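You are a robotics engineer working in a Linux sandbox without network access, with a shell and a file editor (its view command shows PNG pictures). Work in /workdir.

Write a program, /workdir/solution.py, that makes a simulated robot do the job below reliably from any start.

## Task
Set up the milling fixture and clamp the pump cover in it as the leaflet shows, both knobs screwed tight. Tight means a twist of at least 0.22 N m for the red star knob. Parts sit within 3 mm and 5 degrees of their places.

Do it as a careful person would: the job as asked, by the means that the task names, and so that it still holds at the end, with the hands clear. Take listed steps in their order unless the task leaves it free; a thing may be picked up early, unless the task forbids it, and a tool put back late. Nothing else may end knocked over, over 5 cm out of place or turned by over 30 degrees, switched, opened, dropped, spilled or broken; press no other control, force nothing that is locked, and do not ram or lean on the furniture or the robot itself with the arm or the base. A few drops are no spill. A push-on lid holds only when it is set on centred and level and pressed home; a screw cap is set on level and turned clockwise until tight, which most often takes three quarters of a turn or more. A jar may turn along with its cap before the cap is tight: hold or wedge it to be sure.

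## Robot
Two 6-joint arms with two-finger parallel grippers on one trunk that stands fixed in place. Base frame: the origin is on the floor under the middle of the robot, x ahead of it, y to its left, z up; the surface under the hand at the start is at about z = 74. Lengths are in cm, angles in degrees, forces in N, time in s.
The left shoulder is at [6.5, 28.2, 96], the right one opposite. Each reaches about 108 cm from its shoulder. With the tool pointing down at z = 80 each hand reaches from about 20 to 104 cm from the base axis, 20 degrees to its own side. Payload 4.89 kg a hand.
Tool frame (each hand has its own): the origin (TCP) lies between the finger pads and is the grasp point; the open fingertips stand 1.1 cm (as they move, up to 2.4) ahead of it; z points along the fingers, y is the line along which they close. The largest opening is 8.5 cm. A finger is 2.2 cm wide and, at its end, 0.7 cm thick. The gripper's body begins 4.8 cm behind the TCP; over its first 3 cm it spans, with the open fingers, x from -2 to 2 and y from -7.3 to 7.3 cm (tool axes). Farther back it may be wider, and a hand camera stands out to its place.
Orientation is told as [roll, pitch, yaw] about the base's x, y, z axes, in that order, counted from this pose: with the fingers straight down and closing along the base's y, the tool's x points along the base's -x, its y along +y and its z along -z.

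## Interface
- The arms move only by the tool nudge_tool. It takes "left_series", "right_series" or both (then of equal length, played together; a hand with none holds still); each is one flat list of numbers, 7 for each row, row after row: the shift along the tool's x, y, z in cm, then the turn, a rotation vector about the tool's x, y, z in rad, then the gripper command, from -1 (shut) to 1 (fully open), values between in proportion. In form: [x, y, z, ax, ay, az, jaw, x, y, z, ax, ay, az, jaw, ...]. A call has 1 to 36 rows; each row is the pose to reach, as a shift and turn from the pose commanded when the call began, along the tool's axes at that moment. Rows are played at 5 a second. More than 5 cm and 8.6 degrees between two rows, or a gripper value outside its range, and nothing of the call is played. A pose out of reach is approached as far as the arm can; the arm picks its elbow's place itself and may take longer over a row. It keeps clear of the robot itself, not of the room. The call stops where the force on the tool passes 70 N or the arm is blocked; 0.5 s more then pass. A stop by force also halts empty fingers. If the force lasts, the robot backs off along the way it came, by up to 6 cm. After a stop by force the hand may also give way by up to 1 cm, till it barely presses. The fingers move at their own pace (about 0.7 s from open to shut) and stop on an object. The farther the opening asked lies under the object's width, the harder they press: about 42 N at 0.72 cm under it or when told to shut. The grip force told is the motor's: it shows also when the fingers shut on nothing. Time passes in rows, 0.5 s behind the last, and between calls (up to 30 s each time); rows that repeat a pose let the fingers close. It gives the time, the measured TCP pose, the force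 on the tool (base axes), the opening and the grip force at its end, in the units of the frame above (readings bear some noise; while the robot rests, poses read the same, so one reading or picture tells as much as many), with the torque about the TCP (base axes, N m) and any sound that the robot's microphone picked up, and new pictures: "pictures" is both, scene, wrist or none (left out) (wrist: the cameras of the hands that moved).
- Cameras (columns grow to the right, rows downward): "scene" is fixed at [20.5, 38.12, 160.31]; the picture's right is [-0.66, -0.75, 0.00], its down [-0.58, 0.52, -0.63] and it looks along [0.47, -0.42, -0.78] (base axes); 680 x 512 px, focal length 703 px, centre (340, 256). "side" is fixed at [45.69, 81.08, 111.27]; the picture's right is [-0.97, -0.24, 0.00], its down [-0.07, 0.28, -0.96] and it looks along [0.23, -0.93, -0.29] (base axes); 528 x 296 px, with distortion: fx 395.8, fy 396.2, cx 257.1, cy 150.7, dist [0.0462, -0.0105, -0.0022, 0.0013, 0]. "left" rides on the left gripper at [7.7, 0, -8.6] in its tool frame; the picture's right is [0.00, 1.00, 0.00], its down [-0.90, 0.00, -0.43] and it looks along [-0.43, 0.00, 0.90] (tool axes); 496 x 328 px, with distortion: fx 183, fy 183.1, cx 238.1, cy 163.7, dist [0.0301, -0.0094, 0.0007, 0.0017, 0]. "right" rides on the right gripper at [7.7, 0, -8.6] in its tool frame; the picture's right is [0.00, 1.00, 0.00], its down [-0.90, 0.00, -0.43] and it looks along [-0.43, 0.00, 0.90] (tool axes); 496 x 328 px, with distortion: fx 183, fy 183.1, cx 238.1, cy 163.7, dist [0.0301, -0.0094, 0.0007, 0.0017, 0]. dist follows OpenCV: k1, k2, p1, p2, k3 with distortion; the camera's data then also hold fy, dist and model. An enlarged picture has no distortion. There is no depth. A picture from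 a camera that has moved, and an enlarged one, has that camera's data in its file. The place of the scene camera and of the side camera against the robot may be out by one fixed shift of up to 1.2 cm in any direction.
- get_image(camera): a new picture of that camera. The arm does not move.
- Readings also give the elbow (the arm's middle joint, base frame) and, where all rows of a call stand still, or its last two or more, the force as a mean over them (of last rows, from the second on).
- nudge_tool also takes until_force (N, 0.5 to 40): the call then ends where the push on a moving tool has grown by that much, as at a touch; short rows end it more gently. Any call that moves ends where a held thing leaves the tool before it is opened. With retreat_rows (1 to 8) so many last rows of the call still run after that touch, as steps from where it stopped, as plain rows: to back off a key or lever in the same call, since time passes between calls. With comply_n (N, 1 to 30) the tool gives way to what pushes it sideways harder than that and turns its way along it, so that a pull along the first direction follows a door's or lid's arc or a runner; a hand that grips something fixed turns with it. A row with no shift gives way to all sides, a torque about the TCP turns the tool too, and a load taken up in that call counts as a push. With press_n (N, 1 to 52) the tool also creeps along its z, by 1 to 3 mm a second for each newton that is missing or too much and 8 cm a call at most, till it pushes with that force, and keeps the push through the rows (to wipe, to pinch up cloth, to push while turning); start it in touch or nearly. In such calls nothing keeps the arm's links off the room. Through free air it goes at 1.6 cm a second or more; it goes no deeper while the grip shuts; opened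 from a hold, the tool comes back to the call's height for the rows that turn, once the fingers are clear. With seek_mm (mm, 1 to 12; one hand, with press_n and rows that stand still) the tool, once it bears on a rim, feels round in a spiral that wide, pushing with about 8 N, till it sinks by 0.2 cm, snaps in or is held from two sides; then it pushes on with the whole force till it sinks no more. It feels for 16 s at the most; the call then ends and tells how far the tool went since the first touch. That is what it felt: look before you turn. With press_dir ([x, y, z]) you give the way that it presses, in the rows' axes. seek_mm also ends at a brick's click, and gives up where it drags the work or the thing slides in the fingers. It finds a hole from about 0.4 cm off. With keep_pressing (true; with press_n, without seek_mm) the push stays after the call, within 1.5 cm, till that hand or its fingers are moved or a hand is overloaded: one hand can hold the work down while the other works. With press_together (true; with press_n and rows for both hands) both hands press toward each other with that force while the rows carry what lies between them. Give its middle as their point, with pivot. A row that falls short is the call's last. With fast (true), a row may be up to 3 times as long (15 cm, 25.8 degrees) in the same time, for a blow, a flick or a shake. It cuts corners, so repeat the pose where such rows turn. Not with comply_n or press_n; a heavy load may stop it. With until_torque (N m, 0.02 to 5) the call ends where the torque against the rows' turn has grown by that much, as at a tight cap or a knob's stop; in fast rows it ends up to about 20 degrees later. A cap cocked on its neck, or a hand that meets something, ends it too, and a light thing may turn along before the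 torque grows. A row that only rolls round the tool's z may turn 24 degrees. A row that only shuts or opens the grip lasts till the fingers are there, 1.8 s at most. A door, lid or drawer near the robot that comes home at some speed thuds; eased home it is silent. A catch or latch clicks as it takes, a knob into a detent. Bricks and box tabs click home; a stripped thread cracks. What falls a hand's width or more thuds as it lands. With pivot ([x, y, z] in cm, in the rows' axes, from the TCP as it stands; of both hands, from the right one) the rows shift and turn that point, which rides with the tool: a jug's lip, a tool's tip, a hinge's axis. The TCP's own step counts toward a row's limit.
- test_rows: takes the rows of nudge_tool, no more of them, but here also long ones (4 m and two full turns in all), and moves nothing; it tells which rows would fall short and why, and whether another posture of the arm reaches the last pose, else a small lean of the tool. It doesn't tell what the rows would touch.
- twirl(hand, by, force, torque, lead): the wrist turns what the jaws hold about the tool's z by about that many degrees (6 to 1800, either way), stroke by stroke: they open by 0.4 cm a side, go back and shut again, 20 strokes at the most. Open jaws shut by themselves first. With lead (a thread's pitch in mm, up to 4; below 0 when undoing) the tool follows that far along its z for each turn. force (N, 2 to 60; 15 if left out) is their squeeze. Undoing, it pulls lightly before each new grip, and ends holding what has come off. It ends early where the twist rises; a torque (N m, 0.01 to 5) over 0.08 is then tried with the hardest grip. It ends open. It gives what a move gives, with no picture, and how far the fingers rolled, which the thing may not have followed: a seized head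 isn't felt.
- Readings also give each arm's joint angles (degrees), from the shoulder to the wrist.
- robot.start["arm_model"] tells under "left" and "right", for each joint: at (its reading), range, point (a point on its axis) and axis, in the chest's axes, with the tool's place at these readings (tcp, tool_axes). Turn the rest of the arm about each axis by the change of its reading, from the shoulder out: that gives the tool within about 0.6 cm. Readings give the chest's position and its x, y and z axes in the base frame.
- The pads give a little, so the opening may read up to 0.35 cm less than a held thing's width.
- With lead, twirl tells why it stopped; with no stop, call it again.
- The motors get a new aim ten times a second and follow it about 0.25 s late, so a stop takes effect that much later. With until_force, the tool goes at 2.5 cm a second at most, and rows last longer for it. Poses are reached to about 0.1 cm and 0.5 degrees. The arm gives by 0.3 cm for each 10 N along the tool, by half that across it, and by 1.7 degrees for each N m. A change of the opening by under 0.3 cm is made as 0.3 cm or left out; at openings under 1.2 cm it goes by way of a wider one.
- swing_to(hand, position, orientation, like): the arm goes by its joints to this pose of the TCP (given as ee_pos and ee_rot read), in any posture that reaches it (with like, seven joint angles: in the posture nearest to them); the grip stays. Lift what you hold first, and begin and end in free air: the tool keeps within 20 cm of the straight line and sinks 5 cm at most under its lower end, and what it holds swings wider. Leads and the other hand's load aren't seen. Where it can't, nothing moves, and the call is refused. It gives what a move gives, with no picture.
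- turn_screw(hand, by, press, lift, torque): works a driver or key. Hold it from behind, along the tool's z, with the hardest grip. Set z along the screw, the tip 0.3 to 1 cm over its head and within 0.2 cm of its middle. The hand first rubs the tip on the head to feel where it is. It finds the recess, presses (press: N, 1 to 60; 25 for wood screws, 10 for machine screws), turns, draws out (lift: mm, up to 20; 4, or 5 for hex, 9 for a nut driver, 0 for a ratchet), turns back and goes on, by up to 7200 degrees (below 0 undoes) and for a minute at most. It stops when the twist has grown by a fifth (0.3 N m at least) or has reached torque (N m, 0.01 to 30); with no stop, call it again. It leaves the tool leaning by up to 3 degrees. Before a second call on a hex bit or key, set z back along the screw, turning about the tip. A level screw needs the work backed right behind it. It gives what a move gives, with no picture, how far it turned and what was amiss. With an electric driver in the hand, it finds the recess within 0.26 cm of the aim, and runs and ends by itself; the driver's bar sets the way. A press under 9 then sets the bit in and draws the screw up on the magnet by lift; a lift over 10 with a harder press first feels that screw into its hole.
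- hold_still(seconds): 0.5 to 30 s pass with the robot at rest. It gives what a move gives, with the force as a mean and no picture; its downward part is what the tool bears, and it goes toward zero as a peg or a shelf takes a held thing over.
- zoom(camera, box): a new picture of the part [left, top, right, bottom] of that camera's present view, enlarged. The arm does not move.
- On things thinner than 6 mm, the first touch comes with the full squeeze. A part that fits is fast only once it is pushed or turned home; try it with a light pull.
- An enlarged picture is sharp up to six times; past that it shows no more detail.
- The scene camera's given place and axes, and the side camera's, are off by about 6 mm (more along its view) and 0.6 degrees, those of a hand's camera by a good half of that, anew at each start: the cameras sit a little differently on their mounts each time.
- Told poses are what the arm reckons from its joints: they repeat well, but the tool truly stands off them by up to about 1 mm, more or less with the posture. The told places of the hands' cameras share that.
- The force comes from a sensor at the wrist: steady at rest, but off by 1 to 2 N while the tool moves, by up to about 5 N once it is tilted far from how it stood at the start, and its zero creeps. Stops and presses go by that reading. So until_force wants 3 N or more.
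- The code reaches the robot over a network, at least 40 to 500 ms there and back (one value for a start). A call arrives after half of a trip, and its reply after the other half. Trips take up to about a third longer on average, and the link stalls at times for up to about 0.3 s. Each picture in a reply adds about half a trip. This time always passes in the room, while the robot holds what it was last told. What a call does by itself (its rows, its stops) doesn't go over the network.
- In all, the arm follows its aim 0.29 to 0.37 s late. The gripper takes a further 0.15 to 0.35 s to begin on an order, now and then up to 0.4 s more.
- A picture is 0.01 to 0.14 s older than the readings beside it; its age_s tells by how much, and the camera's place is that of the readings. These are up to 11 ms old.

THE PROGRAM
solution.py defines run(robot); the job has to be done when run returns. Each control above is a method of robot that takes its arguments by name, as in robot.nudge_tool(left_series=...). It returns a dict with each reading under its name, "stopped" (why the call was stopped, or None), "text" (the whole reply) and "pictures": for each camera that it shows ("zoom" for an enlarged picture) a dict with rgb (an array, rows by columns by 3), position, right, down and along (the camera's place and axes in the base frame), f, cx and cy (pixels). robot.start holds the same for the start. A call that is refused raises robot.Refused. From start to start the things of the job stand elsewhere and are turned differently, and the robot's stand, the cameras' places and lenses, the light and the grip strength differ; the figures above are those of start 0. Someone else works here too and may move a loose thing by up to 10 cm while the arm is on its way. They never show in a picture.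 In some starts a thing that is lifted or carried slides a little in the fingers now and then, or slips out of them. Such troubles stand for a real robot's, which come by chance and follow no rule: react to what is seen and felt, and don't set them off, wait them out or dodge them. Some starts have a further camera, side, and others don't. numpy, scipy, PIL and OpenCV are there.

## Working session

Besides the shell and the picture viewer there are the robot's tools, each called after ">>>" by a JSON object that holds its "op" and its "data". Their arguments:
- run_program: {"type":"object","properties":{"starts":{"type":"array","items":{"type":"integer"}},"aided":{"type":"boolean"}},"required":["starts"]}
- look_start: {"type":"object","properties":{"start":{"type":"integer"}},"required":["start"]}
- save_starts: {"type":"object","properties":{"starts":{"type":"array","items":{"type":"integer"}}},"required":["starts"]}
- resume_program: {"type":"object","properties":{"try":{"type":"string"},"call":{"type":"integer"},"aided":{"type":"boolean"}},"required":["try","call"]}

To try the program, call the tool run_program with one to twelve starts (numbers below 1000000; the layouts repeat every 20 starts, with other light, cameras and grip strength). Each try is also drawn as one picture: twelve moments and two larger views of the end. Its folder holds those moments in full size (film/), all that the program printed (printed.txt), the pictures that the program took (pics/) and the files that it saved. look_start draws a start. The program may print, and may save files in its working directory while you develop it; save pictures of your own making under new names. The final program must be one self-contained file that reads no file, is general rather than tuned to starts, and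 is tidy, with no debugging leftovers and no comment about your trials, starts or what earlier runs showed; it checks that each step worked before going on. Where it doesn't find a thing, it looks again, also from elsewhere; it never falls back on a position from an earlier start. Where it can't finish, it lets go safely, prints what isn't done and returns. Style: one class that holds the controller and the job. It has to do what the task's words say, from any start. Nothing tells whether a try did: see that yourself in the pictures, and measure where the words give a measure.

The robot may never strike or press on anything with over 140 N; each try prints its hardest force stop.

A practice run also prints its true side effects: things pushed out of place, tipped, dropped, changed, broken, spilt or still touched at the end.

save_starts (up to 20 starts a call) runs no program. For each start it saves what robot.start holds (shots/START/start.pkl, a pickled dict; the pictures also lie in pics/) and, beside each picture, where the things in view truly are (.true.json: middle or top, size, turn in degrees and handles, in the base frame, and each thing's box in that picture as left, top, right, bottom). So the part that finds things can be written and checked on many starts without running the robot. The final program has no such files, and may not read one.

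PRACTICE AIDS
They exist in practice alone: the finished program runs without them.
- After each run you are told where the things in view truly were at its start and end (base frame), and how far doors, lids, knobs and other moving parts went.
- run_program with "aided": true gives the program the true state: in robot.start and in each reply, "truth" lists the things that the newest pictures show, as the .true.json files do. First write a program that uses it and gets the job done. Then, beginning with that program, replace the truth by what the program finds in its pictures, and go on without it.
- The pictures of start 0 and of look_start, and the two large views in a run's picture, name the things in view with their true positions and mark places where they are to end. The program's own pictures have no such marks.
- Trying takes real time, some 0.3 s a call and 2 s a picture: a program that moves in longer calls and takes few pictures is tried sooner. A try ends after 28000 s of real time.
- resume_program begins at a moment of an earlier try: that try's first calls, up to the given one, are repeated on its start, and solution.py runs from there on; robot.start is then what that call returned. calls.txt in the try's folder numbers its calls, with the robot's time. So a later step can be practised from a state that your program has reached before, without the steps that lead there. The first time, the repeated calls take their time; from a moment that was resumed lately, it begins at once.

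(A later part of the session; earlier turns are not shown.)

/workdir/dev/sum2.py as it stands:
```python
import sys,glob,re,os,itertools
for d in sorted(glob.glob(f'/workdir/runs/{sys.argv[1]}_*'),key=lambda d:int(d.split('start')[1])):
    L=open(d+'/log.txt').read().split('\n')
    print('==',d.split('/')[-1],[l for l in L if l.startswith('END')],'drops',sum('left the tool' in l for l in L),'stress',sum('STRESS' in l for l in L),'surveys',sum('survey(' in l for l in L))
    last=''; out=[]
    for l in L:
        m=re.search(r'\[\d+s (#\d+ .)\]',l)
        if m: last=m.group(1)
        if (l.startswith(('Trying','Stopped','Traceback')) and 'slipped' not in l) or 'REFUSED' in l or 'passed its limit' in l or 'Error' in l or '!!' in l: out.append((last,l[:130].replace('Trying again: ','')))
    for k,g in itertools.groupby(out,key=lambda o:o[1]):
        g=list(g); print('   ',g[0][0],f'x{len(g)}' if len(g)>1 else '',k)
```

>>> {"op": "run_program", "data": {"starts": [72,73,74,75,76,77,78,79,81,83,86,89]}}

```text
start 72: the program ran to its end; ended at 1034 s after 392 calls; force stops 0; side effects: none; picture: runs/023_start72/film.png
truly, at the start (base frame, cm): rest pad middle [72.1, 16.7, 75.5], turned -160.0 degrees; heel post middle [45.9, 23.3, 76.3], turned -18.0 degrees; rest pad middle [45.9, 3.0, 75.5], turned -69.0 degrees; heel post middle [75.8, -8.9, 76.3], turned -59.0 degrees; large locating pin middle [41.0, 1.0, 76.3], turned 46.0 degrees; small locating pin middle [56.1, 34.1, 76.3], turned 35.0 degrees; aluminium pump cover middle [47.5, -14.2, 74.8], turned 56.0 degrees; strap clamp middle [64.6, -41.0, 74.6], turned -55.0 degrees; thick washer middle [43.0, -38.1, 74.4], turned -64.0 degrees; strap clamp middle [66.6, -27.8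, 74.6], turned 8.0 degrees; thick washer middle [38.9, -23.6, 74.4], turned -98.0 degrees; red star knob middle [71.1, -46.0, 75.1], turned 85.0 degrees; red star knob middle [75.2, -18.4, 75.1], turned 127.0 degrees; white pin stand middle [61.5, 23.0, 75.0], turned -90.0 degrees; leaflet middle [93.0, -5.3, 87.3], turned -95.0 degrees
truly, at the end (base frame, cm): rest pad middle [62.5, -10.4, 77.5], turned 90.0 degrees; heel post middle [45.9, 23.3, 76.3], turned -18.0 degrees; rest pad middle [62.5, 0.4, 77.5], turned 170.0 degrees; heel post middle [75.8, -8.9, 76.3], turned -59.0 degrees; large locating pin middle [61.7, -3.0, 78.3], turned -5.0 degrees; small locating pin middle [63.4, -7.2, 78.3], turned -56.0 degrees; aluminium pump cover middle [47.5, -14.2, 74.8], turned 56.0 degrees; strap clamp middle [64.6, -41.0, 74.6], turned -55.0 degrees; thick washer middle [43.0, -38.1, 74.4], turned -64.0 degrees; strap clamp middle [66.6, -27.8, 74.6], turned 8.0 degrees; thick washer middle [38.9, -23.6, 74.4], turned -98.0 degrees; red star knob middle [71.1, -46.0, 75.1], turned 85.0 degrees; red star knob middle [75.2, -18.4, 75.1], turned 127.0 degrees; leaflet middle [93.0, -5.3, 87.3], turned -95.0 degrees; white pin stand middle [61.5, 23.0, 75.0], turned -90.0 degrees

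start 73: the program ran to its end; ended at 1004 s after 390 calls; force stops 0; side effects: none; picture: runs/023_start73/film.png
truly, at the start (base frame, cm): rest pad middle [73.4, 29.6, 75.5], turned 5.0 degrees; heel post middle [66.0, 45.3, 76.3], turned -18.0 degrees; rest pad middle [45.0, 26.1, 75.5], turned -158.0 degrees; heel post middle [54.3, 17.2, 76.3], turned 54.0 degrees; large locating pin middle [49.5, 15.5, 76.3], turned 120.0 degrees; small locating pin middle [51.1, 6.4, 76.3], turned -134.0 degrees; aluminium pump cover middle [45.6, 0.6, 74.8], turned -90.0 degrees; strap clamp middle [52.1, -25.2, 74.6], turned 12.0 degrees; thick washer middle [42.8, -9.8, 74.4], turned 153.0 degrees; strap clamp middle [44.5, -19.2, 74.6], turned -16.0 degrees; thick washer middle [41.8, -24.1, 74.4], turned -90.0 degrees; red star knob middle [49.6, -6.6, 75.1], turned 108.0 degrees; red star knob middle [74.3, -15.8, 75.1], turned -43.0 degrees; white pin stand middle [61.5, 33.0, 75.0], turned -90.0 degrees
truly, at the end (base frame, cm): rest pad middle [62.5, 10.4, 77.5], turned -58.0 degrees; heel post middle [66.0, 45.3, 76.3], turned -18.0 degrees; rest pad middle [62.5, -0.4, 77.5], turned 116.0 degrees; heel post middle [54.3, 17.2, 76.3], turned 54.0 degrees; large locating pin middle [61.7, 7.0, 78.3], turned 31.0 degrees; small locating pin middle [63.4, 2.8, 78.3], turned -55.0 degrees; aluminium pump cover middle [45.6, 0.6, 74.8], turned -90.0 degrees; strap clamp middle [52.1, -25.2, 74.6], turned 12.0 degrees; thick washer middle [42.8, -9.8, 74.4], turned 153.0 degrees; strap clamp middle [44.5, -19.2, 74.6], turned -16.0 degrees; thick washer middle [41.8, -24.1, 74.4], turned -90.0 degrees; red star knob middle [49.6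, -6.6, 75.1], turned 108.0 degrees; red star knob middle [74.3, -15.8, 75.1], turned -43.0 degrees; leaflet middle [93.1, 14.4, 87.3], turned -105.0 degrees; white pin stand middle [61.5, 33.0, 75.0], turned -90.0 degrees

start 74: the program ran to its end; ended at 858 s after 252 calls; force stops 0; side effects: fx pad0 is still touched; picture: runs/023_start74/film.png
truly, at the start (base frame, cm): rest pad middle [38.4, 41.0, 75.5], turned -150.0 degrees; heel post middle [66.7, 12.3, 76.3], turned 0.0 degrees; rest pad middle [67.9, 0.9, 75.5], turned -62.0 degrees; heel post middle [40.5, 22.1, 76.3], turned 161.0 degrees; large locating pin middle [62.9, 18.7, 76.3], turned -78.0 degrees; small locating pin middle [53.8, 50.3, 76.3], turned -66.0 degrees; aluminium pump cover middle [36.4, 6.5, 74.8], turned 170.0 degrees; strap clamp middle [45.4, -19.7, 74.6], turned 162.0 degrees; thick washer middle [67.9, 8.0, 74.4], turned 66.0 degrees; strap clamp middle [34.5, -19.7, 74.6], turned -98.0 degrees; thick washer middle [62.7, -14.0, 74.4], turned 131.0 degrees; red star knob middle [33.0, -1.8, 75.1], turned 77.0 degrees; red star knob middle [44.2, -31.3, 75.1], turned 89.0 degrees; white pin stand middle [51.5, 33.0, 75.0], turned -90.0 degrees; leaflet middle [81.7, 8.1, 87.3], turned -88.0 degrees
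truly, at the end (base frame, cm): rest pad middle [9.5, -6.2, 15.2], turned 85.0 degrees; heel post middle [66.7, 12.3, 76.3], turned 0.0 degrees; rest pad middle [52.5, 10.4, 77.5], turned -124.0 degrees; heel post middle [40.5, 22.1, 76.3], turned 161.0 degrees; large locating pin middle [62.9, 18.7, 76.3], turned -78.0 degrees; small locating pin middle [53.8, 50.3, 76.3], turned -66.0 degrees; aluminium pump cover middle [36.4, 6.5, 74.8], turned 170.0 degrees; strap clamp middle [45.4, -19.7, 74.6], turned 162.0 degrees; thick washer middle [67.9, 8.0, 74.4], turned 66.0 degrees; strap clamp middle [34.5, -19.7, 74.6], turned -98.0 degrees; thick washer middle [62.7, -14.0, 74.4], turned 131.0 degrees; red star knob middle [33.0, -1.8, 75.1], turned 77.0 degrees; red star knob middle [44.2, -31.3, 75.1], turned 89.0 degrees; white pin stand middle [51.5, 33.0, 75.0], turned -90.0 degrees; leaflet middle [81.7, 8.1, 87.3], turned -88.0 degrees

start 75: the program ran to its end; ended at 537 s after 180 calls; force stops 0; side effects: none; picture: runs/023_start75/film.png
truly, at the start (base frame, cm): rest pad middle [82.3, 15.8, 75.5], turned 89.0 degrees; heel post middle [85.0, -14.2, 76.3], turned -36.0 degrees; rest pad middle [70.1, 12.2, 75.5], turned -80.0 degrees; heel post middle [53.4, 8.2, 76.3], turned 169.0 degrees; large locating pin middle [58.7, 17.0, 76.3], turned -79.0 degrees; small locating pin middle [57.9, -0.2, 76.3], turned 179.0 degrees; aluminium pump cover middle [58.1, -11.3, 74.8], turned 37.0 degrees; strap clamp middle [80.6, -48.3, 74.6], turned -157.0 degrees; thick washer middle [76.1, -33.9, 74.4], turned -18.0 degrees; strap clamp middle [51.4, -29.0, 74.6], turned -36.0 degrees; thick washer middle [58.1, -24.1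, 74.4], turned 104.0 degrees; red star knob middle [78.1, -26.3, 75.1], turned -3.0 degrees; red star knob middle [67.2, -41.3, 75.1], turned 136.0 degrees; white pin stand middle [71.5, 23.0, 75.0], turned -90.0 degrees
truly, at the end (base frame, cm): rest pad middle [72.5, -10.4, 77.5], turned -51.0 degrees; heel post middle [85.0, -14.2, 76.3], turned -36.0 degrees; rest pad middle [72.5, 0.4, 77.5], turned -102.0 degrees; heel post middle [53.4, 8.2, 76.3], turned 169.0 degrees; large locating pin middle [71.7, -3.0, 78.3], turned -155.0 degrees; small locating pin middle [73.4, -7.2, 78.3], turned -113.0 degrees; aluminium pump cover middle [58.1, -11.3, 74.8], turned 37.0 degrees; strap clamp middle [80.6, -48.3, 74.6], turned -157.0 degrees; thick washer middle [76.1, -33.9, 74.4], turned -18.0 degrees; strap clamp middle [51.4, -29.0, 74.6], turned -36.0 degrees; thick washer middle [58.1, -24.1, 74.4], turned 104.0 degrees; red star knob middle [78.1, -26.3, 75.1], turned -3.0 degrees; red star knob middle [67.2, -41.3, 75.1], turned 136.0 degrees; leaflet middle [103.7, 3.5, 87.3], turned -100.0 degrees; white pin stand middle [71.5, 23.0, 75.0], turned -90.0 degrees

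start 76: the program ran to its end; ended at 1338 s after 451 calls; force stops 0; side effects: none; picture: runs/023_start76/film.png
truly, at the start (base frame, cm): rest pad middle [36.3, 10.3, 75.5], turned -135.0 degrees; heel post middle [64.6, 1.7, 76.3], turned 158.0 degrees; rest pad middle [73.7, 14.8, 75.5], turned -76.0 degrees; heel post middle [63.6, 8.6, 76.3], turned 145.0 degrees; large locating pin middle [65.0, 21.4, 76.3], turned 62.0 degrees; small locating pin middle [60.1, 29.4, 76.3], turned 21.0 degrees; aluminium pump cover middle [36.9, -23.3, 74.8], turned 15.0 degrees; strap clamp middle [50.4, -33.4, 74.6], turned 152.0 degrees; thick washer middle [40.2, -42.5, 74.4], turned -124.0 degrees; strap clamp middle [69.7, -42.7, 74.6], turned 166.0 degrees; thick washer middle [59.8, -44.5, 74.4], turned -71.0 degrees; red star knob middle [46.3, -39.8, 75.1], turned -11.0 degrees; red star knob middle [40.5, -7.5, 75.1], turned -14.0 degrees; white pin stand middle [51.5, 18.0, 75.0], turned -90.0 degrees
truly, at the end (base frame, cm): rest pad middle [8.0, -15.3, 6.1], turned -68.0 degrees; heel post middle [64.6, 1.7, 76.3], turned 158.0 degrees; rest pad middle [52.5, -4.6, 77.5], turned -4.0 degrees; heel post middle [63.6, 8.6, 76.3], turned 145.0 degrees; large locating pin middle [65.0, 21.4, 76.3], turned 62.0 degrees; small locating pin middle [60.1, 29.4, 76.3], turned 21.0 degrees; aluminium pump cover middle [36.9, -23.3, 74.8], turned 15.0 degrees; strap clamp middle [50.4, -33.4, 74.6], turned 152.0 degrees; thick washer middle [40.2, -42.5, 74.4], turned -124.0 degrees; strap clamp middle [69.7, -42.7, 74.6], turned 166.0 degrees; thick washer middle [59.8, -44.5, 74.4], turned -71.0 degrees; red star knob middle [46.3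, -39.8, 75.1], turned -11.0 degrees; red star knob middle [40.5, -7.5, 75.1], turned -14.0 degrees; white pin stand middle [51.5, 18.0, 75.0], turned -90.0 degrees; leaflet middle [85.7, -12.1, 87.3], turned -70.0 degrees; parts bin middle [92.0, 42.0, 80.2], turned -90.0 degrees

start 77: the program ran to its end; ended at 822 s after 310 calls; force stops 0; side effects: none; picture: runs/023_start77/film.png
truly, at the start (base frame, cm): rest pad middle [81.1, 34.6, 75.5], turned -4.0 degrees; heel post middle [89.2, 24.8, 76.3], turned 150.0 degrees; rest pad middle [55.2, 5.1, 75.5], turned 91.0 degrees; heel post middle [56.7, 17.3, 76.3], turned 172.0 degrees; large locating pin middle [84.7, 23.3, 76.3], turned -1.0 degrees; small locating pin middle [79.8, 10.0, 76.3], turned -3.0 degrees; aluminium pump cover middle [48.2, 8.3, 74.8], turned 78.0 degrees; strap clamp middle [73.6, -40.1, 74.6], turned -67.0 degrees; thick washer middle [67.2, -21.0, 74.4], turned 101.0 degrees; strap clamp middle [52.0, -43.2, 74.6], turned -15.0 degrees; thick washer middle [55.9, -25.5, 74.4], turned 166.0 degrees; red star knob middle [79.4, -16.3, 75.1], turned 2.0 degrees; red star knob middle [63.4, -36.5, 75.1], turned -156.0 degrees; white pin stand middle [66.5, 28.0, 75.0], turned -90.0 degrees
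truly, at the end (base frame, cm): rest pad middle [67.5, 5.4, 77.5], turned -94.0 degrees; heel post middle [89.2, 24.8, 76.3], turned 150.0 degrees; rest pad middle [67.5, -5.4, 77.5], turned 137.0 degrees; heel post middle [55.3, 19.8, 74.9], turned -150.0 degrees; large locating pin middle [66.7, 2.0, 78.3], turned 30.0 degrees; small locating pin middle [68.4, -2.2, 78.3], turned -72.0 degrees; aluminium pump cover middle [48.0, 8.3, 74.8], turned 80.0 degrees; strap clamp middle [73.6, -40.1, 74.6], turned -67.0 degrees; thick washer middle [67.2, -21.0, 74.4], turned 101.0 degrees; strap clamp middle [52.0, -43.2, 74.6], turned -15.0 degrees; thick washer middle [55.9, -25.5, 74.4], turned 166.0 degrees; red star knob middle [79.4, -16.3, 75.1], turned 2.0 degrees; red star knob middle [63.4, -36.5, 75.1], turned -156.0 degrees; leaflet middle [98.7, -2.1, 87.3], turned -77.0 degrees; white pin stand middle [66.5, 28.0, 75.0], turned -90.0 degrees

start 78: the program ran to its end; ended at 1247 s after 432 calls; force stops 0; side effects: none; picture: runs/023_start78/film.png
truly, at the start (base frame, cm): rest pad middle [71.5, 18.7, 75.5], turned -76.0 degrees; heel post middle [65.0, 29.0, 76.3], turned 85.0 degrees; rest pad middle [69.9, 0.9, 75.5], turned -171.0 degrees; heel post middle [45.0, 12.6, 76.3], turned -12.0 degrees; large locating pin middle [52.3, 46.5, 76.3], turned 108.0 degrees; small locating pin middle [37.3, 23.2, 76.3], turned -84.0 degrees; aluminium pump cover middle [42.9, 3.9, 74.8], turned 164.0 degrees; strap clamp middle [40.0, -20.8, 74.6], turned 108.0 degrees; thick washer middle [47.2, -32.3, 74.4], turned 166.0 degrees; strap clamp middle [42.6, -6.3, 74.6], turned -75.0 degrees; thick washer middle [75.0,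 -9.6, 74.4], turned 107.0 degrees; red star knob middle [50.9, -23.1, 75.1], turned -161.0 degrees; red star knob middle [58.6, -31.0, 75.1], turned -132.0 degrees; white pin stand middle [56.5, 33.0, 75.0], turned -90.0 degrees; leaflet middle [89.1, 11.5, 87.3], turned -93.0 degrees
truly, at the end (base frame, cm): rest pad middle [57.5, 10.4, 77.5], turned 76.0 degrees; heel post middle [65.0, 29.0, 76.3], turned 85.0 degrees; rest pad middle [46.4, 17.8, 75.2], turned 163.0 degrees; heel post middle [45.0, 12.6, 76.3], turned -12.0 degrees; large locating pin middle [52.3, 46.5, 76.3], turned 108.0 degrees; small locating pin middle [37.3, 23.2, 76.3], turned -84.0 degrees; aluminium pump cover middle [42.9, 3.9, 74.8], turned 164.0 degrees; strap clamp middle [40.0, -20.8, 74.6], turned 108.0 degrees; thick washer middle [47.2, -32.3, 74.4], turned 166.0 degrees; strap clamp middle [42.6, -6.3, 74.6], turned -75.0 degrees; thick washer middle [75.0, -9.6, 74.4], turned 107.0 degrees; red star knob middle [50.9, -23.1, 75.1], turned -161.0 degrees; red star knob middle [58.6, -31.0, 75.1], turned -132.0 degrees; white pin stand middle [56.5, 33.0, 75.0], turned -90.0 degrees; leaflet middle [89.2, 11.5, 87.3], turned -93.0 degrees

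start 79: the program ran to its end; ended at 1330 s after 477 calls; force stops 0; side effects: none; picture: runs/023_start79/film.png
truly, at the start (base frame, cm): rest pad middle [69.5, 21.6, 75.5], turned -157.0 degrees; heel post middle [44.7, 20.3, 76.3], turned 152.0 degrees; rest pad middle [71.3, 1.8, 75.5], turned -55.0 degrees; heel post middle [42.1, 16.6, 76.3], turned 79.0 degrees; large locating pin middle [70.6, 11.6, 76.3], turned 69.0 degrees; small locating pin middle [44.5, 11.6, 76.3], turned 100.0 degrees; aluminium pump cover middle [41.8, -0.3, 74.8], turned -76.0 degrees; strap clamp middle [37.7, -37.3, 74.6], turned -96.0 degrees; thick washer middle [39.0, -28.0, 74.4], turned -2.0 degrees; strap clamp middle [55.5, -21.9, 74.6], turned 7.0 degrees; thick washer middle [48.0, -28.2, 74.4], turned -18.0 degrees; red star knob middle [64.1, -27.1, 75.1], turned -71.0 degrees; red star knob middle [70.8, -22.7, 75.1], turned -15.0 degrees; white pin stand middle [56.5, 28.0, 75.0], turned -90.0 degrees
truly, at the end (base frame, cm): rest pad middle [57.5, -5.3, 77.5], turned 124.0 degrees; heel post middle [43.9, 23.8, 74.9], turned -158.0 degrees; rest pad middle [57.5, 5.4, 77.5], turned -127.0 degrees; heel post middle [38.9, 15.0, 74.9], turned 117.0 degrees; large locating pin middle [56.7, 2.0, 78.3], turned -12.0 degrees; small locating pin middle [41.8, 6.5, 75.0], turned -145.0 degrees; aluminium pump cover middle [37.3, 5.5, 74.8], turned -80.0 degrees; strap clamp middle [37.7, -37.3, 74.6], turned -96.0 degrees; thick washer middle [39.0, -28.0, 74.4], turned -2.0 degrees; strap clamp middle [55.5, -21.9, 74.6], turned 7.0 degrees; thick washer middle [48.0, -28.2, 74.4], turned -18.0 degrees; red star knob middle [64.1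, -27.1, 75.1], turned -71.0 degrees; red star knob middle [70.8, -22.7, 75.1], turned -15.0 degrees; leaflet middle [88.9, -2.2, 87.3], turned -81.0 degrees; white pin stand middle [56.5, 28.0, 75.0], turned -90.0 degrees

start 81: the program ran to its end; ended at 1328 s after 422 calls; force stops 0; side effects: none; picture: runs/023_start81/film.png
truly, at the start (base frame, cm): rest pad middle [76.9, 24.3, 75.5], turned 146.0 degrees; heel post middle [79.0, 29.3, 76.3], turned 22.0 degrees; rest pad middle [74.5, 6.2, 75.5], turned 42.0 degrees; heel post middle [43.7, 13.7, 76.3], turned -149.0 degrees; large locating pin middle [78.5, 12.5, 76.3], turned -170.0 degrees; small locating pin middle [48.2, 29.0, 76.3], turned -95.0 degrees; aluminium pump cover middle [47.1, -5.9, 74.8], turned -145.0 degrees; strap clamp middle [75.5, -3.9, 74.6], turned -52.0 degrees; thick washer middle [74.7, -19.6, 74.4], turned -74.0 degrees; strap clamp middle [63.3, -21.5, 74.6], turned 169.0 degrees; thick washer middle [71.0, -29.5, 74.4], turned -111.0 degrees; red star knob middle [82.3, -34.4, 75.1], turned 77.0 degrees; red star knob middle [69.5, -39.9, 75.1], turned -148.0 degrees; white pin stand middle [61.5, 28.0, 75.0], turned -90.0 degrees; leaflet middle [93.4, 3.8, 87.3], turned -83.0 degrees
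truly, at the end (base frame, cm): rest pad middle [62.5, 5.4, 77.5], turned -153.0 degrees; heel post middle [79.0, 29.3, 76.3], turned 22.0 degrees; rest pad middle [62.5, -5.4, 77.5], turned 79.0 degrees; heel post middle [43.7, 13.7, 76.3], turned -149.0 degrees; large locating pin middle [61.7, 2.0, 78.3], turned -166.0 degrees; small locating pin middle [48.2, 29.0, 76.3], turned -95.0 degrees; aluminium pump cover middle [47.1, -5.9, 74.8], turned -145.0 degrees; strap clamp middle [75.5, -3.9, 74.6], turned -52.0 degrees; thick washer middle [74.7, -19.6, 74.4], turned -74.0 degrees; strap clamp middle [63.3, -21.5, 74.6], turned 169.0 degrees; thick washer middle [71.0, -29.5, 74.4], turned -111.0 degrees; red star knob middle [82.3, -34.4, 75.1], turned 77.0 degrees; red star knob middle [69.5, -39.9, 75.1], turned -148.0 degrees; white pin stand middle [61.5, 28.0, 75.0], turned -90.0 degrees; leaflet middle [93.4, 3.8, 87.3], turned -83.0 degrees

start 83: the program ran to its end; ended at 1679 s after 536 calls; force stops 0; side effects: fx pad0 on the floor; picture: runs/023_start83/film.png
truly, at the start (base frame, cm): rest pad middle [41.8, 8.3, 75.5], turned 167.0 degrees; heel post middle [69.0, 11.1, 74.9], turned -50.0 degrees; rest pad middle [71.3, 17.9, 75.5], turned 93.0 degrees; heel post middle [42.7, -1.7, 76.3], turned 160.0 degrees; large locating pin middle [69.7, 43.2, 76.3], turned -158.0 degrees; small locating pin middle [37.9, 3.7, 76.3], turned 144.0 degrees; aluminium pump cover middle [47.0, -24.3, 74.8], turned 151.0 degrees; strap clamp middle [61.1, -32.2, 74.6], turned -114.0 degrees; thick washer middle [71.1, -5.8, 74.4], turned -73.0 degrees; strap clamp middle [51.3, -41.5, 74.6], turned 93.0 degrees; thick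 washer middle [76.6, -38.2, 74.4], turned -180.0 degrees; red star knob middle [36.3, -25.8, 75.1], turned 19.0 degrees; red star knob middle [57.4, -41.7, 75.1], turned 77.0 degrees
truly, at the end (base frame, cm): rest pad middle [31.1, -8.0, 1.2], turned -53.0 degrees; heel post middle [69.0, 11.1, 74.9], turned -50.0 degrees; rest pad middle [54.0, 44.9, 75.5], turned -115.0 degrees; heel post middle [40.7, -13.2, 74.9], turned -110.0 degrees; large locating pin middle [69.7, 43.2, 76.3], turned -158.0 degrees; small locating pin middle [34.4, 5.9, 75.0], turned 58.0 degrees; aluminium pump cover middle [47.0, -24.3, 74.8], turned 151.0 degrees; strap clamp middle [61.1, -32.2, 74.6], turned -114.0 degrees; thick washer middle [71.1, -5.8, 74.4], turned -73.0 degrees; strap clamp middle [51.3, -41.5, 74.6], turned 93.0 degrees; thick washer middle [76.6, -38.2, 74.4], turned -180.0 degrees; red star knob middle [36.3, -25.8, 75.1], turned 19.0 degrees; red star knob middle [57.4, -41.7, 75.1], turned 77.0 degrees; white pin stand middle [56.5, 28.0, 75.0], turned -90.0 degrees; parts bin middle [97.0, 52.0, 80.2], turned -90.0 degrees

start 86: the program ran to its end; ended at 1344 s after 493 calls; force stops 0; side effects: fx heel0 on the floor; picture: runs/023_start86/film.png
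truly, at the start (base frame, cm): rest pad middle [86.0, 22.1, 75.5], turned -174.0 degrees; heel post middle [62.8, 25.1, 76.3], turned -165.0 degrees; rest pad middle [49.4, 4.6, 75.5], turned 26.0 degrees; heel post middle [82.8, 30.2, 76.3], turned -24.0 degrees; large locating pin middle [81.1, 36.3, 76.3], turned 177.0 degrees; small locating pin middle [56.8, 25.7, 76.3], turned 13.0 degrees; aluminium pump cover middle [57.5, 13.2, 74.8], turned 81.0 degrees; strap clamp middle [54.8, -7.7, 74.6], turned -74.0 degrees; thick washer middle [65.4, -38.7, 74.4], turned -64.0 degrees; strap clamp middle [79.7, -33.4, 74.6], turned 117.0 degrees; thick washer middle [86.1, -7.0, 74.4], turned -69.0 degrees; red star knob middle [74.9, -25.1, 75.1], turned 119.0 degrees; red star knob middle [52.5, -19.1, 75.1], turned 179.0 degrees; white pin stand middle [71.5, 28.0, 75.0], turned -90.0 degrees
truly, at the end (base frame, cm): rest pad middle [60.1, 38.9, 75.2], turned -79.0 degrees; heel post middle [35.2, 23.6, 0.9], turned 4.0 degrees; rest pad middle [72.5, 5.4, 77.5], turned 111.0 degrees; heel post middle [82.8, 30.2, 76.3], turned -24.0 degrees; large locating pin middle [81.1, 36.3, 76.3], turned 177.0 degrees; small locating pin middle [56.8, 25.7, 76.3], turned 13.0 degrees; aluminium pump cover middle [57.2, 13.2, 74.8], turned 80.0 degrees; strap clamp middle [54.7, -7.7, 74.6], turned -75.0 degrees; thick washer middle [65.4, -38.7, 74.4], turned -64.0 degrees; strap clamp middle [79.7, -33.4, 74.6], turned 117.0 degrees; thick washer middle [86.1, -7.0, 74.4], turned -69.0 degrees; red star knob middle [74.9, -25.1, 75.1], turned 119.0 degrees; red star knob middle [52.5, -19.1, 75.1], turned 179.0 degrees; white pin stand middle [71.5, 28.0, 75.0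], turned -90.0 degrees

start 89: the program ran to its end; ended at 1280 s after 477 calls; force stops 0; side effects: none; picture: runs/023_start89/film.png
truly, at the start (base frame, cm): rest pad middle [41.1, 14.6, 75.5], turned -133.0 degrees; heel post middle [40.0, 7.8, 76.3], turned -67.0 degrees; rest pad middle [61.4, 24.4, 75.5], turned -165.0 degrees; heel post middle [51.4, 41.3, 76.3], turned 170.0 degrees; large locating pin middle [60.6, -7.0, 76.3], turned -95.0 degrees; small locating pin middle [69.5, 5.2, 76.3], turned -176.0 degrees; aluminium pump cover middle [36.0, -5.2, 74.8], turned 128.0 degrees; strap clamp middle [61.6, -29.4, 74.6], turned -168.0 degrees; thick washer middle [47.8, -39.3, 74.4], turned 110.0 degrees; strap clamp middle [42.2, -29.3, 74.6], turned 169.0 degrees; thick washer middle [30.0, -16.0, 74.4], turned 24.0 degrees; red star knob middle [36.3, -20.7, 75.1], turned 136.0 degrees; red star knob middle [37.9, -34.8, 75.1], turned 4.0 degrees; white pin stand middle [49.5, 25.8, 75.0], turned -86.0 degrees; leaflet middle [83.4, -1.7, 87.3], turned -95.0 degrees
truly, at the end (base frame, cm): rest pad middle [52.5, 0.4, 77.5], turned 156.0 degrees; heel post middle [40.0, 7.8, 76.3], turned -67.0 degrees; rest pad middle [52.5, -10.4, 77.5], turned 84.0 degrees; heel post middle [51.4, 41.3, 76.3], turned 170.0 degrees; large locating pin middle [51.7, -3.0, 78.3], turned -9.0 degrees; small locating pin middle [53.4, -7.2, 78.3], turned -120.0 degrees; aluminium pump cover middle [36.0, -5.2, 74.8], turned 128.0 degrees; strap clamp middle [61.6, -29.4, 74.6], turned -168.0 degrees; thick washer middle [47.8, -39.3, 74.4], turned 110.0 degrees; strap clamp middle [42.2, -29.3, 74.6], turned 169.0 degrees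; thick washer middle [30.0, -16.0, 74.4], turned 24.0 degrees; red star knob middle [36.3, -20.7, 75.1], turned 136.0 degrees; red star knob middle [37.9, -34.8, 75.1], turned 4.0 degrees; leaflet middle [83.4, -1.7, 87.3], turned -95.0 degrees; white pin stand middle [49.5, 25.8, 75.0], turned -86.0 degrees
```

```bash
cd /workdir && python3 dev/sum2.py 023 | head -150
```

```text
== 023_start72 ['END t 1034.3 calls 384 cpu 336'] drops 8 stress 8 surveys 1
    #384 l  Stopped: steps done
== 023_start73 ['END t 1003.4 calls 382 cpu 265'] drops 8 stress 8 surveys 1
    #382 l  Stopped: steps done
== 023_start74 ['END t 857.9 calls 250 cpu 316'] drops 2 stress 2 surveys 5
    #246 l  Stopped: no rest pad is in sight.
== 023_start75 ['END t 536.5 calls 179 cpu 172'] drops 1 stress 1 surveys 1
    #179 r  Stopped: steps done
== 023_start76 ['END t 1337.5 calls 446 cpu 457'] drops 5 stress 5 surveys 4
    #79 l  the rest pad is not as it was seen before.
    #442 l  Stopped: no rest pad is in sight.
== 023_start77 ['END t 821.9 calls 307 cpu 263'] drops 3 stress 3 surveys 1
    #62 l  the rest pad is not as it was seen before.
    #307 l  Stopped: steps done
== 023_start78 ['END t 1247.2 calls 429 cpu 376'] drops 3 stress 3 surveys 2
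    #230 l x17 the rest pad is not as it was seen before.
    #422 l  Stopped: the rest pad (right) could not be fitted.
== 023_start79 ['END t 1329.7 calls 469 cpu 440'] drops 10 stress 8 surveys 3
    #469 l  Stopped: time up
== 023_start81 ['END t 1327.8 calls 414 cpu 438'] drops 8 stress 8 surveys 3
    #414 l  Stopped: time up
== 023_start83 ['END t 1679.3 calls 531 cpu 584'] drops 7 stress 5 surveys 6
    #531 l  Stopped: time up
== 023_start86 ['END t 1344.0 calls 485 cpu 450'] drops 9 stress 8 surveys 2
    #456 l  the rest pad is not as it was seen before.
    #485 l  Stopped: time up
== 023_start89 ['END t 1280.1 calls 471 cpu 379'] drops 6 stress 6 surveys 2
    #471 r  Stopped: steps done
```

```bash
cd /workdir && wc -l src/*.py && cat src/a_head.py && cat dev/tail.py
```

```text
   67 src/a_head.py
  135 src/b_shapes.py
  109 src/c_fit.py
  227 src/d_find.py
  229 src/e_room.py
  827 src/f_job.py
 1594 total
"""Set up the milling fixture and clamp the pump cover in it, as the leaflet shows.

Lengths are in cm, angles in degrees, forces in N. Poses are 4 x 4 matrices. A part's frame has its
origin in the middle of its foot and z up; the plate's frame has its origin in the middle of its top,
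x along the row of holes and y away from the red stripe.
"""
import collections
import contextlib
import functools
import itertools
import math
from types import SimpleNamespace

import cv2
import numpy as np
from scipy.ndimage import gaussian_filter1d, maximum_filter1d
from scipy.optimize import least_squares
from scipy.spatial import ConvexHull
from scipy.spatial.transform import Rotation


# ---------------------------------------------------------------- poses

def frame(rotation, position):
    pose = np.eye(4)
    pose[:3, :3], pose[:3, 3] = rotation, position
    return pose


def shift(x, y, z):
    return frame(np.eye(3), (x, y, z))


def turn(axis, degrees):
    return frame(Rotation.from_euler(axis, degrees, degrees=True).as_matrix(), 0)


def apply(pose, points):
    return np.asarray(points, float) @ pose[:3, :3].T + pose[:3, 3]


def inverse(pose):
    return frame(pose[:3, :3].T, -pose[:3, :3].T @ pose[:3, 3])


def twisted(pose, twist, pivot=(0, 0, 0)):
    """The pose shifted by twist[:3] and turned about the pivot by the rotation vector twist[3:] (rad)."""
    rotation = Rotation.from_rotvec(twist[3:]).as_matrix()
    return frame(rotation, twist[:3] + pivot - rotation @ pivot) @ pose


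def unit(vectors):
    return vectors / (np.linalg.norm(vectors, axis=-1, keepdims=True) + 1e-12)


def wrap(angle, period=360):
    return (angle + period / 2) % period - period / 2


def tilt_of(pose):
    return math.degrees(math.acos(np.clip(pose[2, 2], -1, 1)))


def yaw_of(pose):
    return math.degrees(math.atan2(pose[1, 0], pose[0, 0]))




# ================= DEV TAIL =================
import pickle as _pk, time as _time, traceback as _tb, os as _os
np.set_printoptions(precision=2, suppress=True, linewidth=200)
REPLAY = None  # (folder, calls)
STRESS = 0.0
SNAP = None
OVER = 0.3
STEPS = 99
DROPS = 99
SEED = 0
ONLY = ''
TMAX = 1e9


def _strip(r):
    r = dict(r)
    r['pictures'] = {k: {a: (cv2.imencode('.png', b)[1] if a == 'rgb' else b) for a, b in v.items()} for k, v in (r.get('pictures') or {}).items()}
    return r


def _unstrip(r):
    r = dict(r)
    r['pictures'] = {k: {a: (cv2.imdecode(b, -1) if a == 'rgb' else b) for a, b in v.items()} for k, v in r['pictures'].items()}
    return r


class _Proxy:
    def __init__(self, robot, tape=None, upto=0):
        self.r, self.tape, self.upto = robot, tape, upto
        self.Refused = robot.Refused if robot else type('Refused', (Exception,), {})
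        self.start = _unstrip(tape[0][2]) if tape else robot.start
        self.log = [('start', {}, _strip(self.start))]
        self.t = 0
        self.n = 0
        self.armed = False
        self.rng = np.random.default_rng(SEED + int(self.start['pictures']['left']['rgb'].sum()))
        self.extra = 0

    def drop(self, kw):
        self.armed = False
        key = next(k for k in kw if k.endswith('series'))
        rows = np.array(kw[key]).reshape(-1, 7)
        if len(kw) > 1 or len(rows) < 8:
            return self.r.nudge_tool(**kw)
        k = int(self.rng.integers(2, min(len(rows) - 3, 11)))
        at = apply(inverse(self.job.plate), apply(self.job.aim[self.job.hand], rows[:-3, :3]))
        over = np.flatnonzero((np.abs(at[:, 0]) < 17) & (np.abs(at[:, 1]) < 9))
        if self.rng.random() < OVER and len(over) and over.max() > 3:
            k = int(self.rng.choice(over[over > 2]))
        self.extra += 1
        rows = rows[:k + 4].copy()
        rows[k:, 6] = min((self.w + 1.5) / 4.25 - 1, 1)
        self.r.nudge_tool(**{key: rows.ravel().tolist()})
        r = self.r.nudge_tool(**{key: [0, 0, 0, 0, 0, 0, -1] * 2})
        r['stopped'] = f'STRESS row {k}: the held thing left the tool'
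        return r

    def __getattr__(self, name):
        def call(**kw):
            self.n += 1
            if self.tape and self.n <= self.upto:
                nm, k0, r = self.tape[self.n]
                assert nm == name, (self.n, nm, name)
                for k in kw:
                    if k.endswith('series') or k == 'box':
                        if k not in k0 or len(k0[k]) != len(kw[k]) or np.abs(np.array(k0[k]) - kw[k]).max() > (2 if k == 'box' else .05):
                            print('   !! replay differs at', self.n, name)
                if isinstance(r, str):
                    self.log.append((name, kw, r))
                    raise self.Refused(r)
                r = _unstrip(r)
            else:
                if self.r is None:
                    raise SystemExit(f'end of tape at {self.n} {name}')
                try:
                    r = self.drop(kw) if name == 'nudge_tool' and self.armed else getattr(self.r, name)(**kw)
                except self.Refused as e:
                    print('   REFUSED', name, e)
                    self.log.append((name, kw, str(e)))
                    raise
            self.log.append((name, kw, _strip(r)))
            self.t = r.get('t', self.t)
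            if name == 'nudge_tool':
                h = 'left' if 'left_series' in kw else 'right'
                extra = {k: v for k, v in kw.items() if not k.endswith('series')}
                heard = [x for x in r['text'].split('\n') if x.startswith('heard')]
                if extra or r['stopped'] or heard:
                    print(f"      #{self.n} {extra} rows {len(kw[h + '_series']) // 7} pos {r[h + '_ee_pos']} F {r[h + '_wrist_force']} Tz {r[h + '_ft_torque'][2]} w {r[h + '_gripper_width']} {(r['stopped'] or '')[:90]} {heard or ''}")
            return r
        return call


def _d(x):
    if isinstance(x, SimpleNamespace):
        if hasattr(x, 'quality'):
            return f"<{x.kind.name} {x.middle} tilt {tilt_of(x.pose):.0f} yaw {yaw_of(x.pose):.0f} q {x.quality:.2f}>"
        if hasattr(x, 'purpose'):
            return f"<grip {x.purpose} at {x.tool[:3, 3]} lean {lean_of(x.tool):.0f} yaw {yaw_of(x.tool @ DOWN):.0f} pitch {x.pitch:.0f} w {x.width:.1f} cost {x.cost:.1f}>"
        return getattr(x, 'name', 'ns')
    if isinstance(x, np.ndarray) and x.shape == (4, 4):
        return f"<{x[:3, 3]} tilt {tilt_of(x):.1f} yaw {yaw_of(x):.1f}>"
    return str(x)


def _trace(name, after=None, before=False):
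    f = getattr(FixtureJob, name)

    def g(self, *a, **k):
        head = f"{name}({', '.join(_d(x) for x in a)})"
        if before:
            print(f"[{self.robot.t:.0f}s #{self.robot.n} {self.hand[0]}] {head} ...")
        r = f(self, *a, **k)
        if not before or after:
            print(f"  [{self.robot.t:.0f}s #{self.robot.n} {self.hand[0]}] {head} -> {_d(r)}", after(self, a, r) if after else '')
        return r
    setattr(FixtureJob, name, g)


for _n in ('attempt', 'recover', 'set_down', 'screw_down', 'drag', 'comb', 'square_straps'):
    _trace(_n, before=True)
for _n in ('calibrate', 'inspect', 'put_down_pose', 'on_seat', 'thread_takes'):
    _trace(_n)
_trace('look_over', lambda s, a, r: f'clutter {s.clutter.sum() * .04:.0f}')
_trace('survey', lambda s, a, r: '\n      ' + '\n      '.join(_d(x) for x in s.loose))
_trace('check_hold', lambda s, a, r: _d(s.held.hold))
def _took(s, a, r):
    s.robot.armed, s.robot.w = s.robot.rng.random() < STRESS and s.robot.extra < DROPS and (not ONLY or s.held.purpose == 'fit' and s.held.kind.name.split()[-1] in ONLY), s.width()
    return _d(s.held)


_trace('take', _took)
_trace('insert', lambda s, a, r: f'height {s.height_over_seat(a[0]):.2f}')
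_trace('screw_down', lambda s, a, r: f'Tz {s.reading("ft_torque")}')


import zlib as _z
_KEYS = 'hue mounts mount_error aim readings opening hand last_seen table plates green ground'.split()
_snaps = {}
_locate = FixtureJob.locate


def _snap(self, todo):
    d = {k: getattr(self, k) for k in _KEYS}
    d['loose'] = [(s.kind.name, s.pose, s.quality) for s in self.loose]
    d['t'] = self.robot.t
    d['fitted'] = [i for i, s in enumerate(LEAFLET) if s.name in self.fitted]
    real = self.robot.n + self.robot.extra + self.robot.base
    _snaps[real] = _z.compress(_pk.dumps(d), 1)
    print(f'[{self.robot.t:.0f}s #{self.robot.n} {self.hand[0]}] SNAP {real} {todo.name}')
    if len(self.fitted) >= self.robot.until or self.robot.t > TMAX:
        raise SystemExit('steps done' if self.robot.t < TMAX else 'time up')
    return _locate(self, todo)


FixtureJob.locate = _snap


def _restore(job, blob):
    d = _pk.loads(_z.decompress(blob))
    kinds = {k.name: k for k in (*KINDS, LUMP)}
    job.loose = [SimpleNamespace(kind=kinds[n], pose=p, quality=q, middle=apply(p, kinds[n].centre)) for n, p, q in d.pop('loose')]
    job.fitted = {LEAFLET[i].name: LEAFLET[i] for i in d.pop('fitted')}
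    vars(job).update(d)
    job.find_fixture = lambda: None
    job.survey = lambda: vars(job).pop('survey')


def _auto(robot):
    import glob
    best = []
    for f in glob.glob('/workdir/snaps/*.pkl'):
        (n, blob), = _pk.load(open(f, 'rb')).items()
        d = _pk.loads(_z.decompress(blob))
        best.append((sum(np.linalg.norm(d['aim'][h][:3, 3] - robot.start[h + '_ee_pos']) for h in HANDS) + abs(d.get('t', robot.start['t'] + 0.3) - robot.start['t']), f, n))
    _, f, n = min(best)
    return f, n, f.split('/')[-1].rsplit('_', 1)[0]


def run(robot):
    global SNAP
    SNAP = _auto(robot) if robot.start['t'] > 1 else None
    snap = SNAP and _pk.load(open(SNAP[0], 'rb'))
    p = _Proxy(robot, _pk.load(open(f'/workdir/runs/{SNAP[2]}/tape.pkl', 'rb'))[:1] if SNAP else None)
    p.base = SNAP[1] if SNAP else 0
    with open('log.txt', 'w') as f, contextlib.redirect_stdout(f):
        try:
            p.job = job = FixtureJob(p)
            if SNAP:
                _restore(job, snap[SNAP[1]])
                job.state = robot.start
                p.log.append(('resume', SNAP, _strip(robot.start)))
                p.log[0], p.log[1:] = (*p.log[0], p.log[1]), []
            print(SNAP)
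            p.until = len(job.fitted) + STEPS
            job.run()
        except SystemExit as e:
            print('Stopped:', e)
        except Exception:
            print(_tb.format_exc())
        finally:
            print('END t', p.t, 'calls', p.n, 'cpu', round(_time.process_time()))
            _pk.dump(p.log, open('tape.pkl', 'wb'))
            _pk.dump(_snaps, open('snaps.pkl', 'wb'))
```

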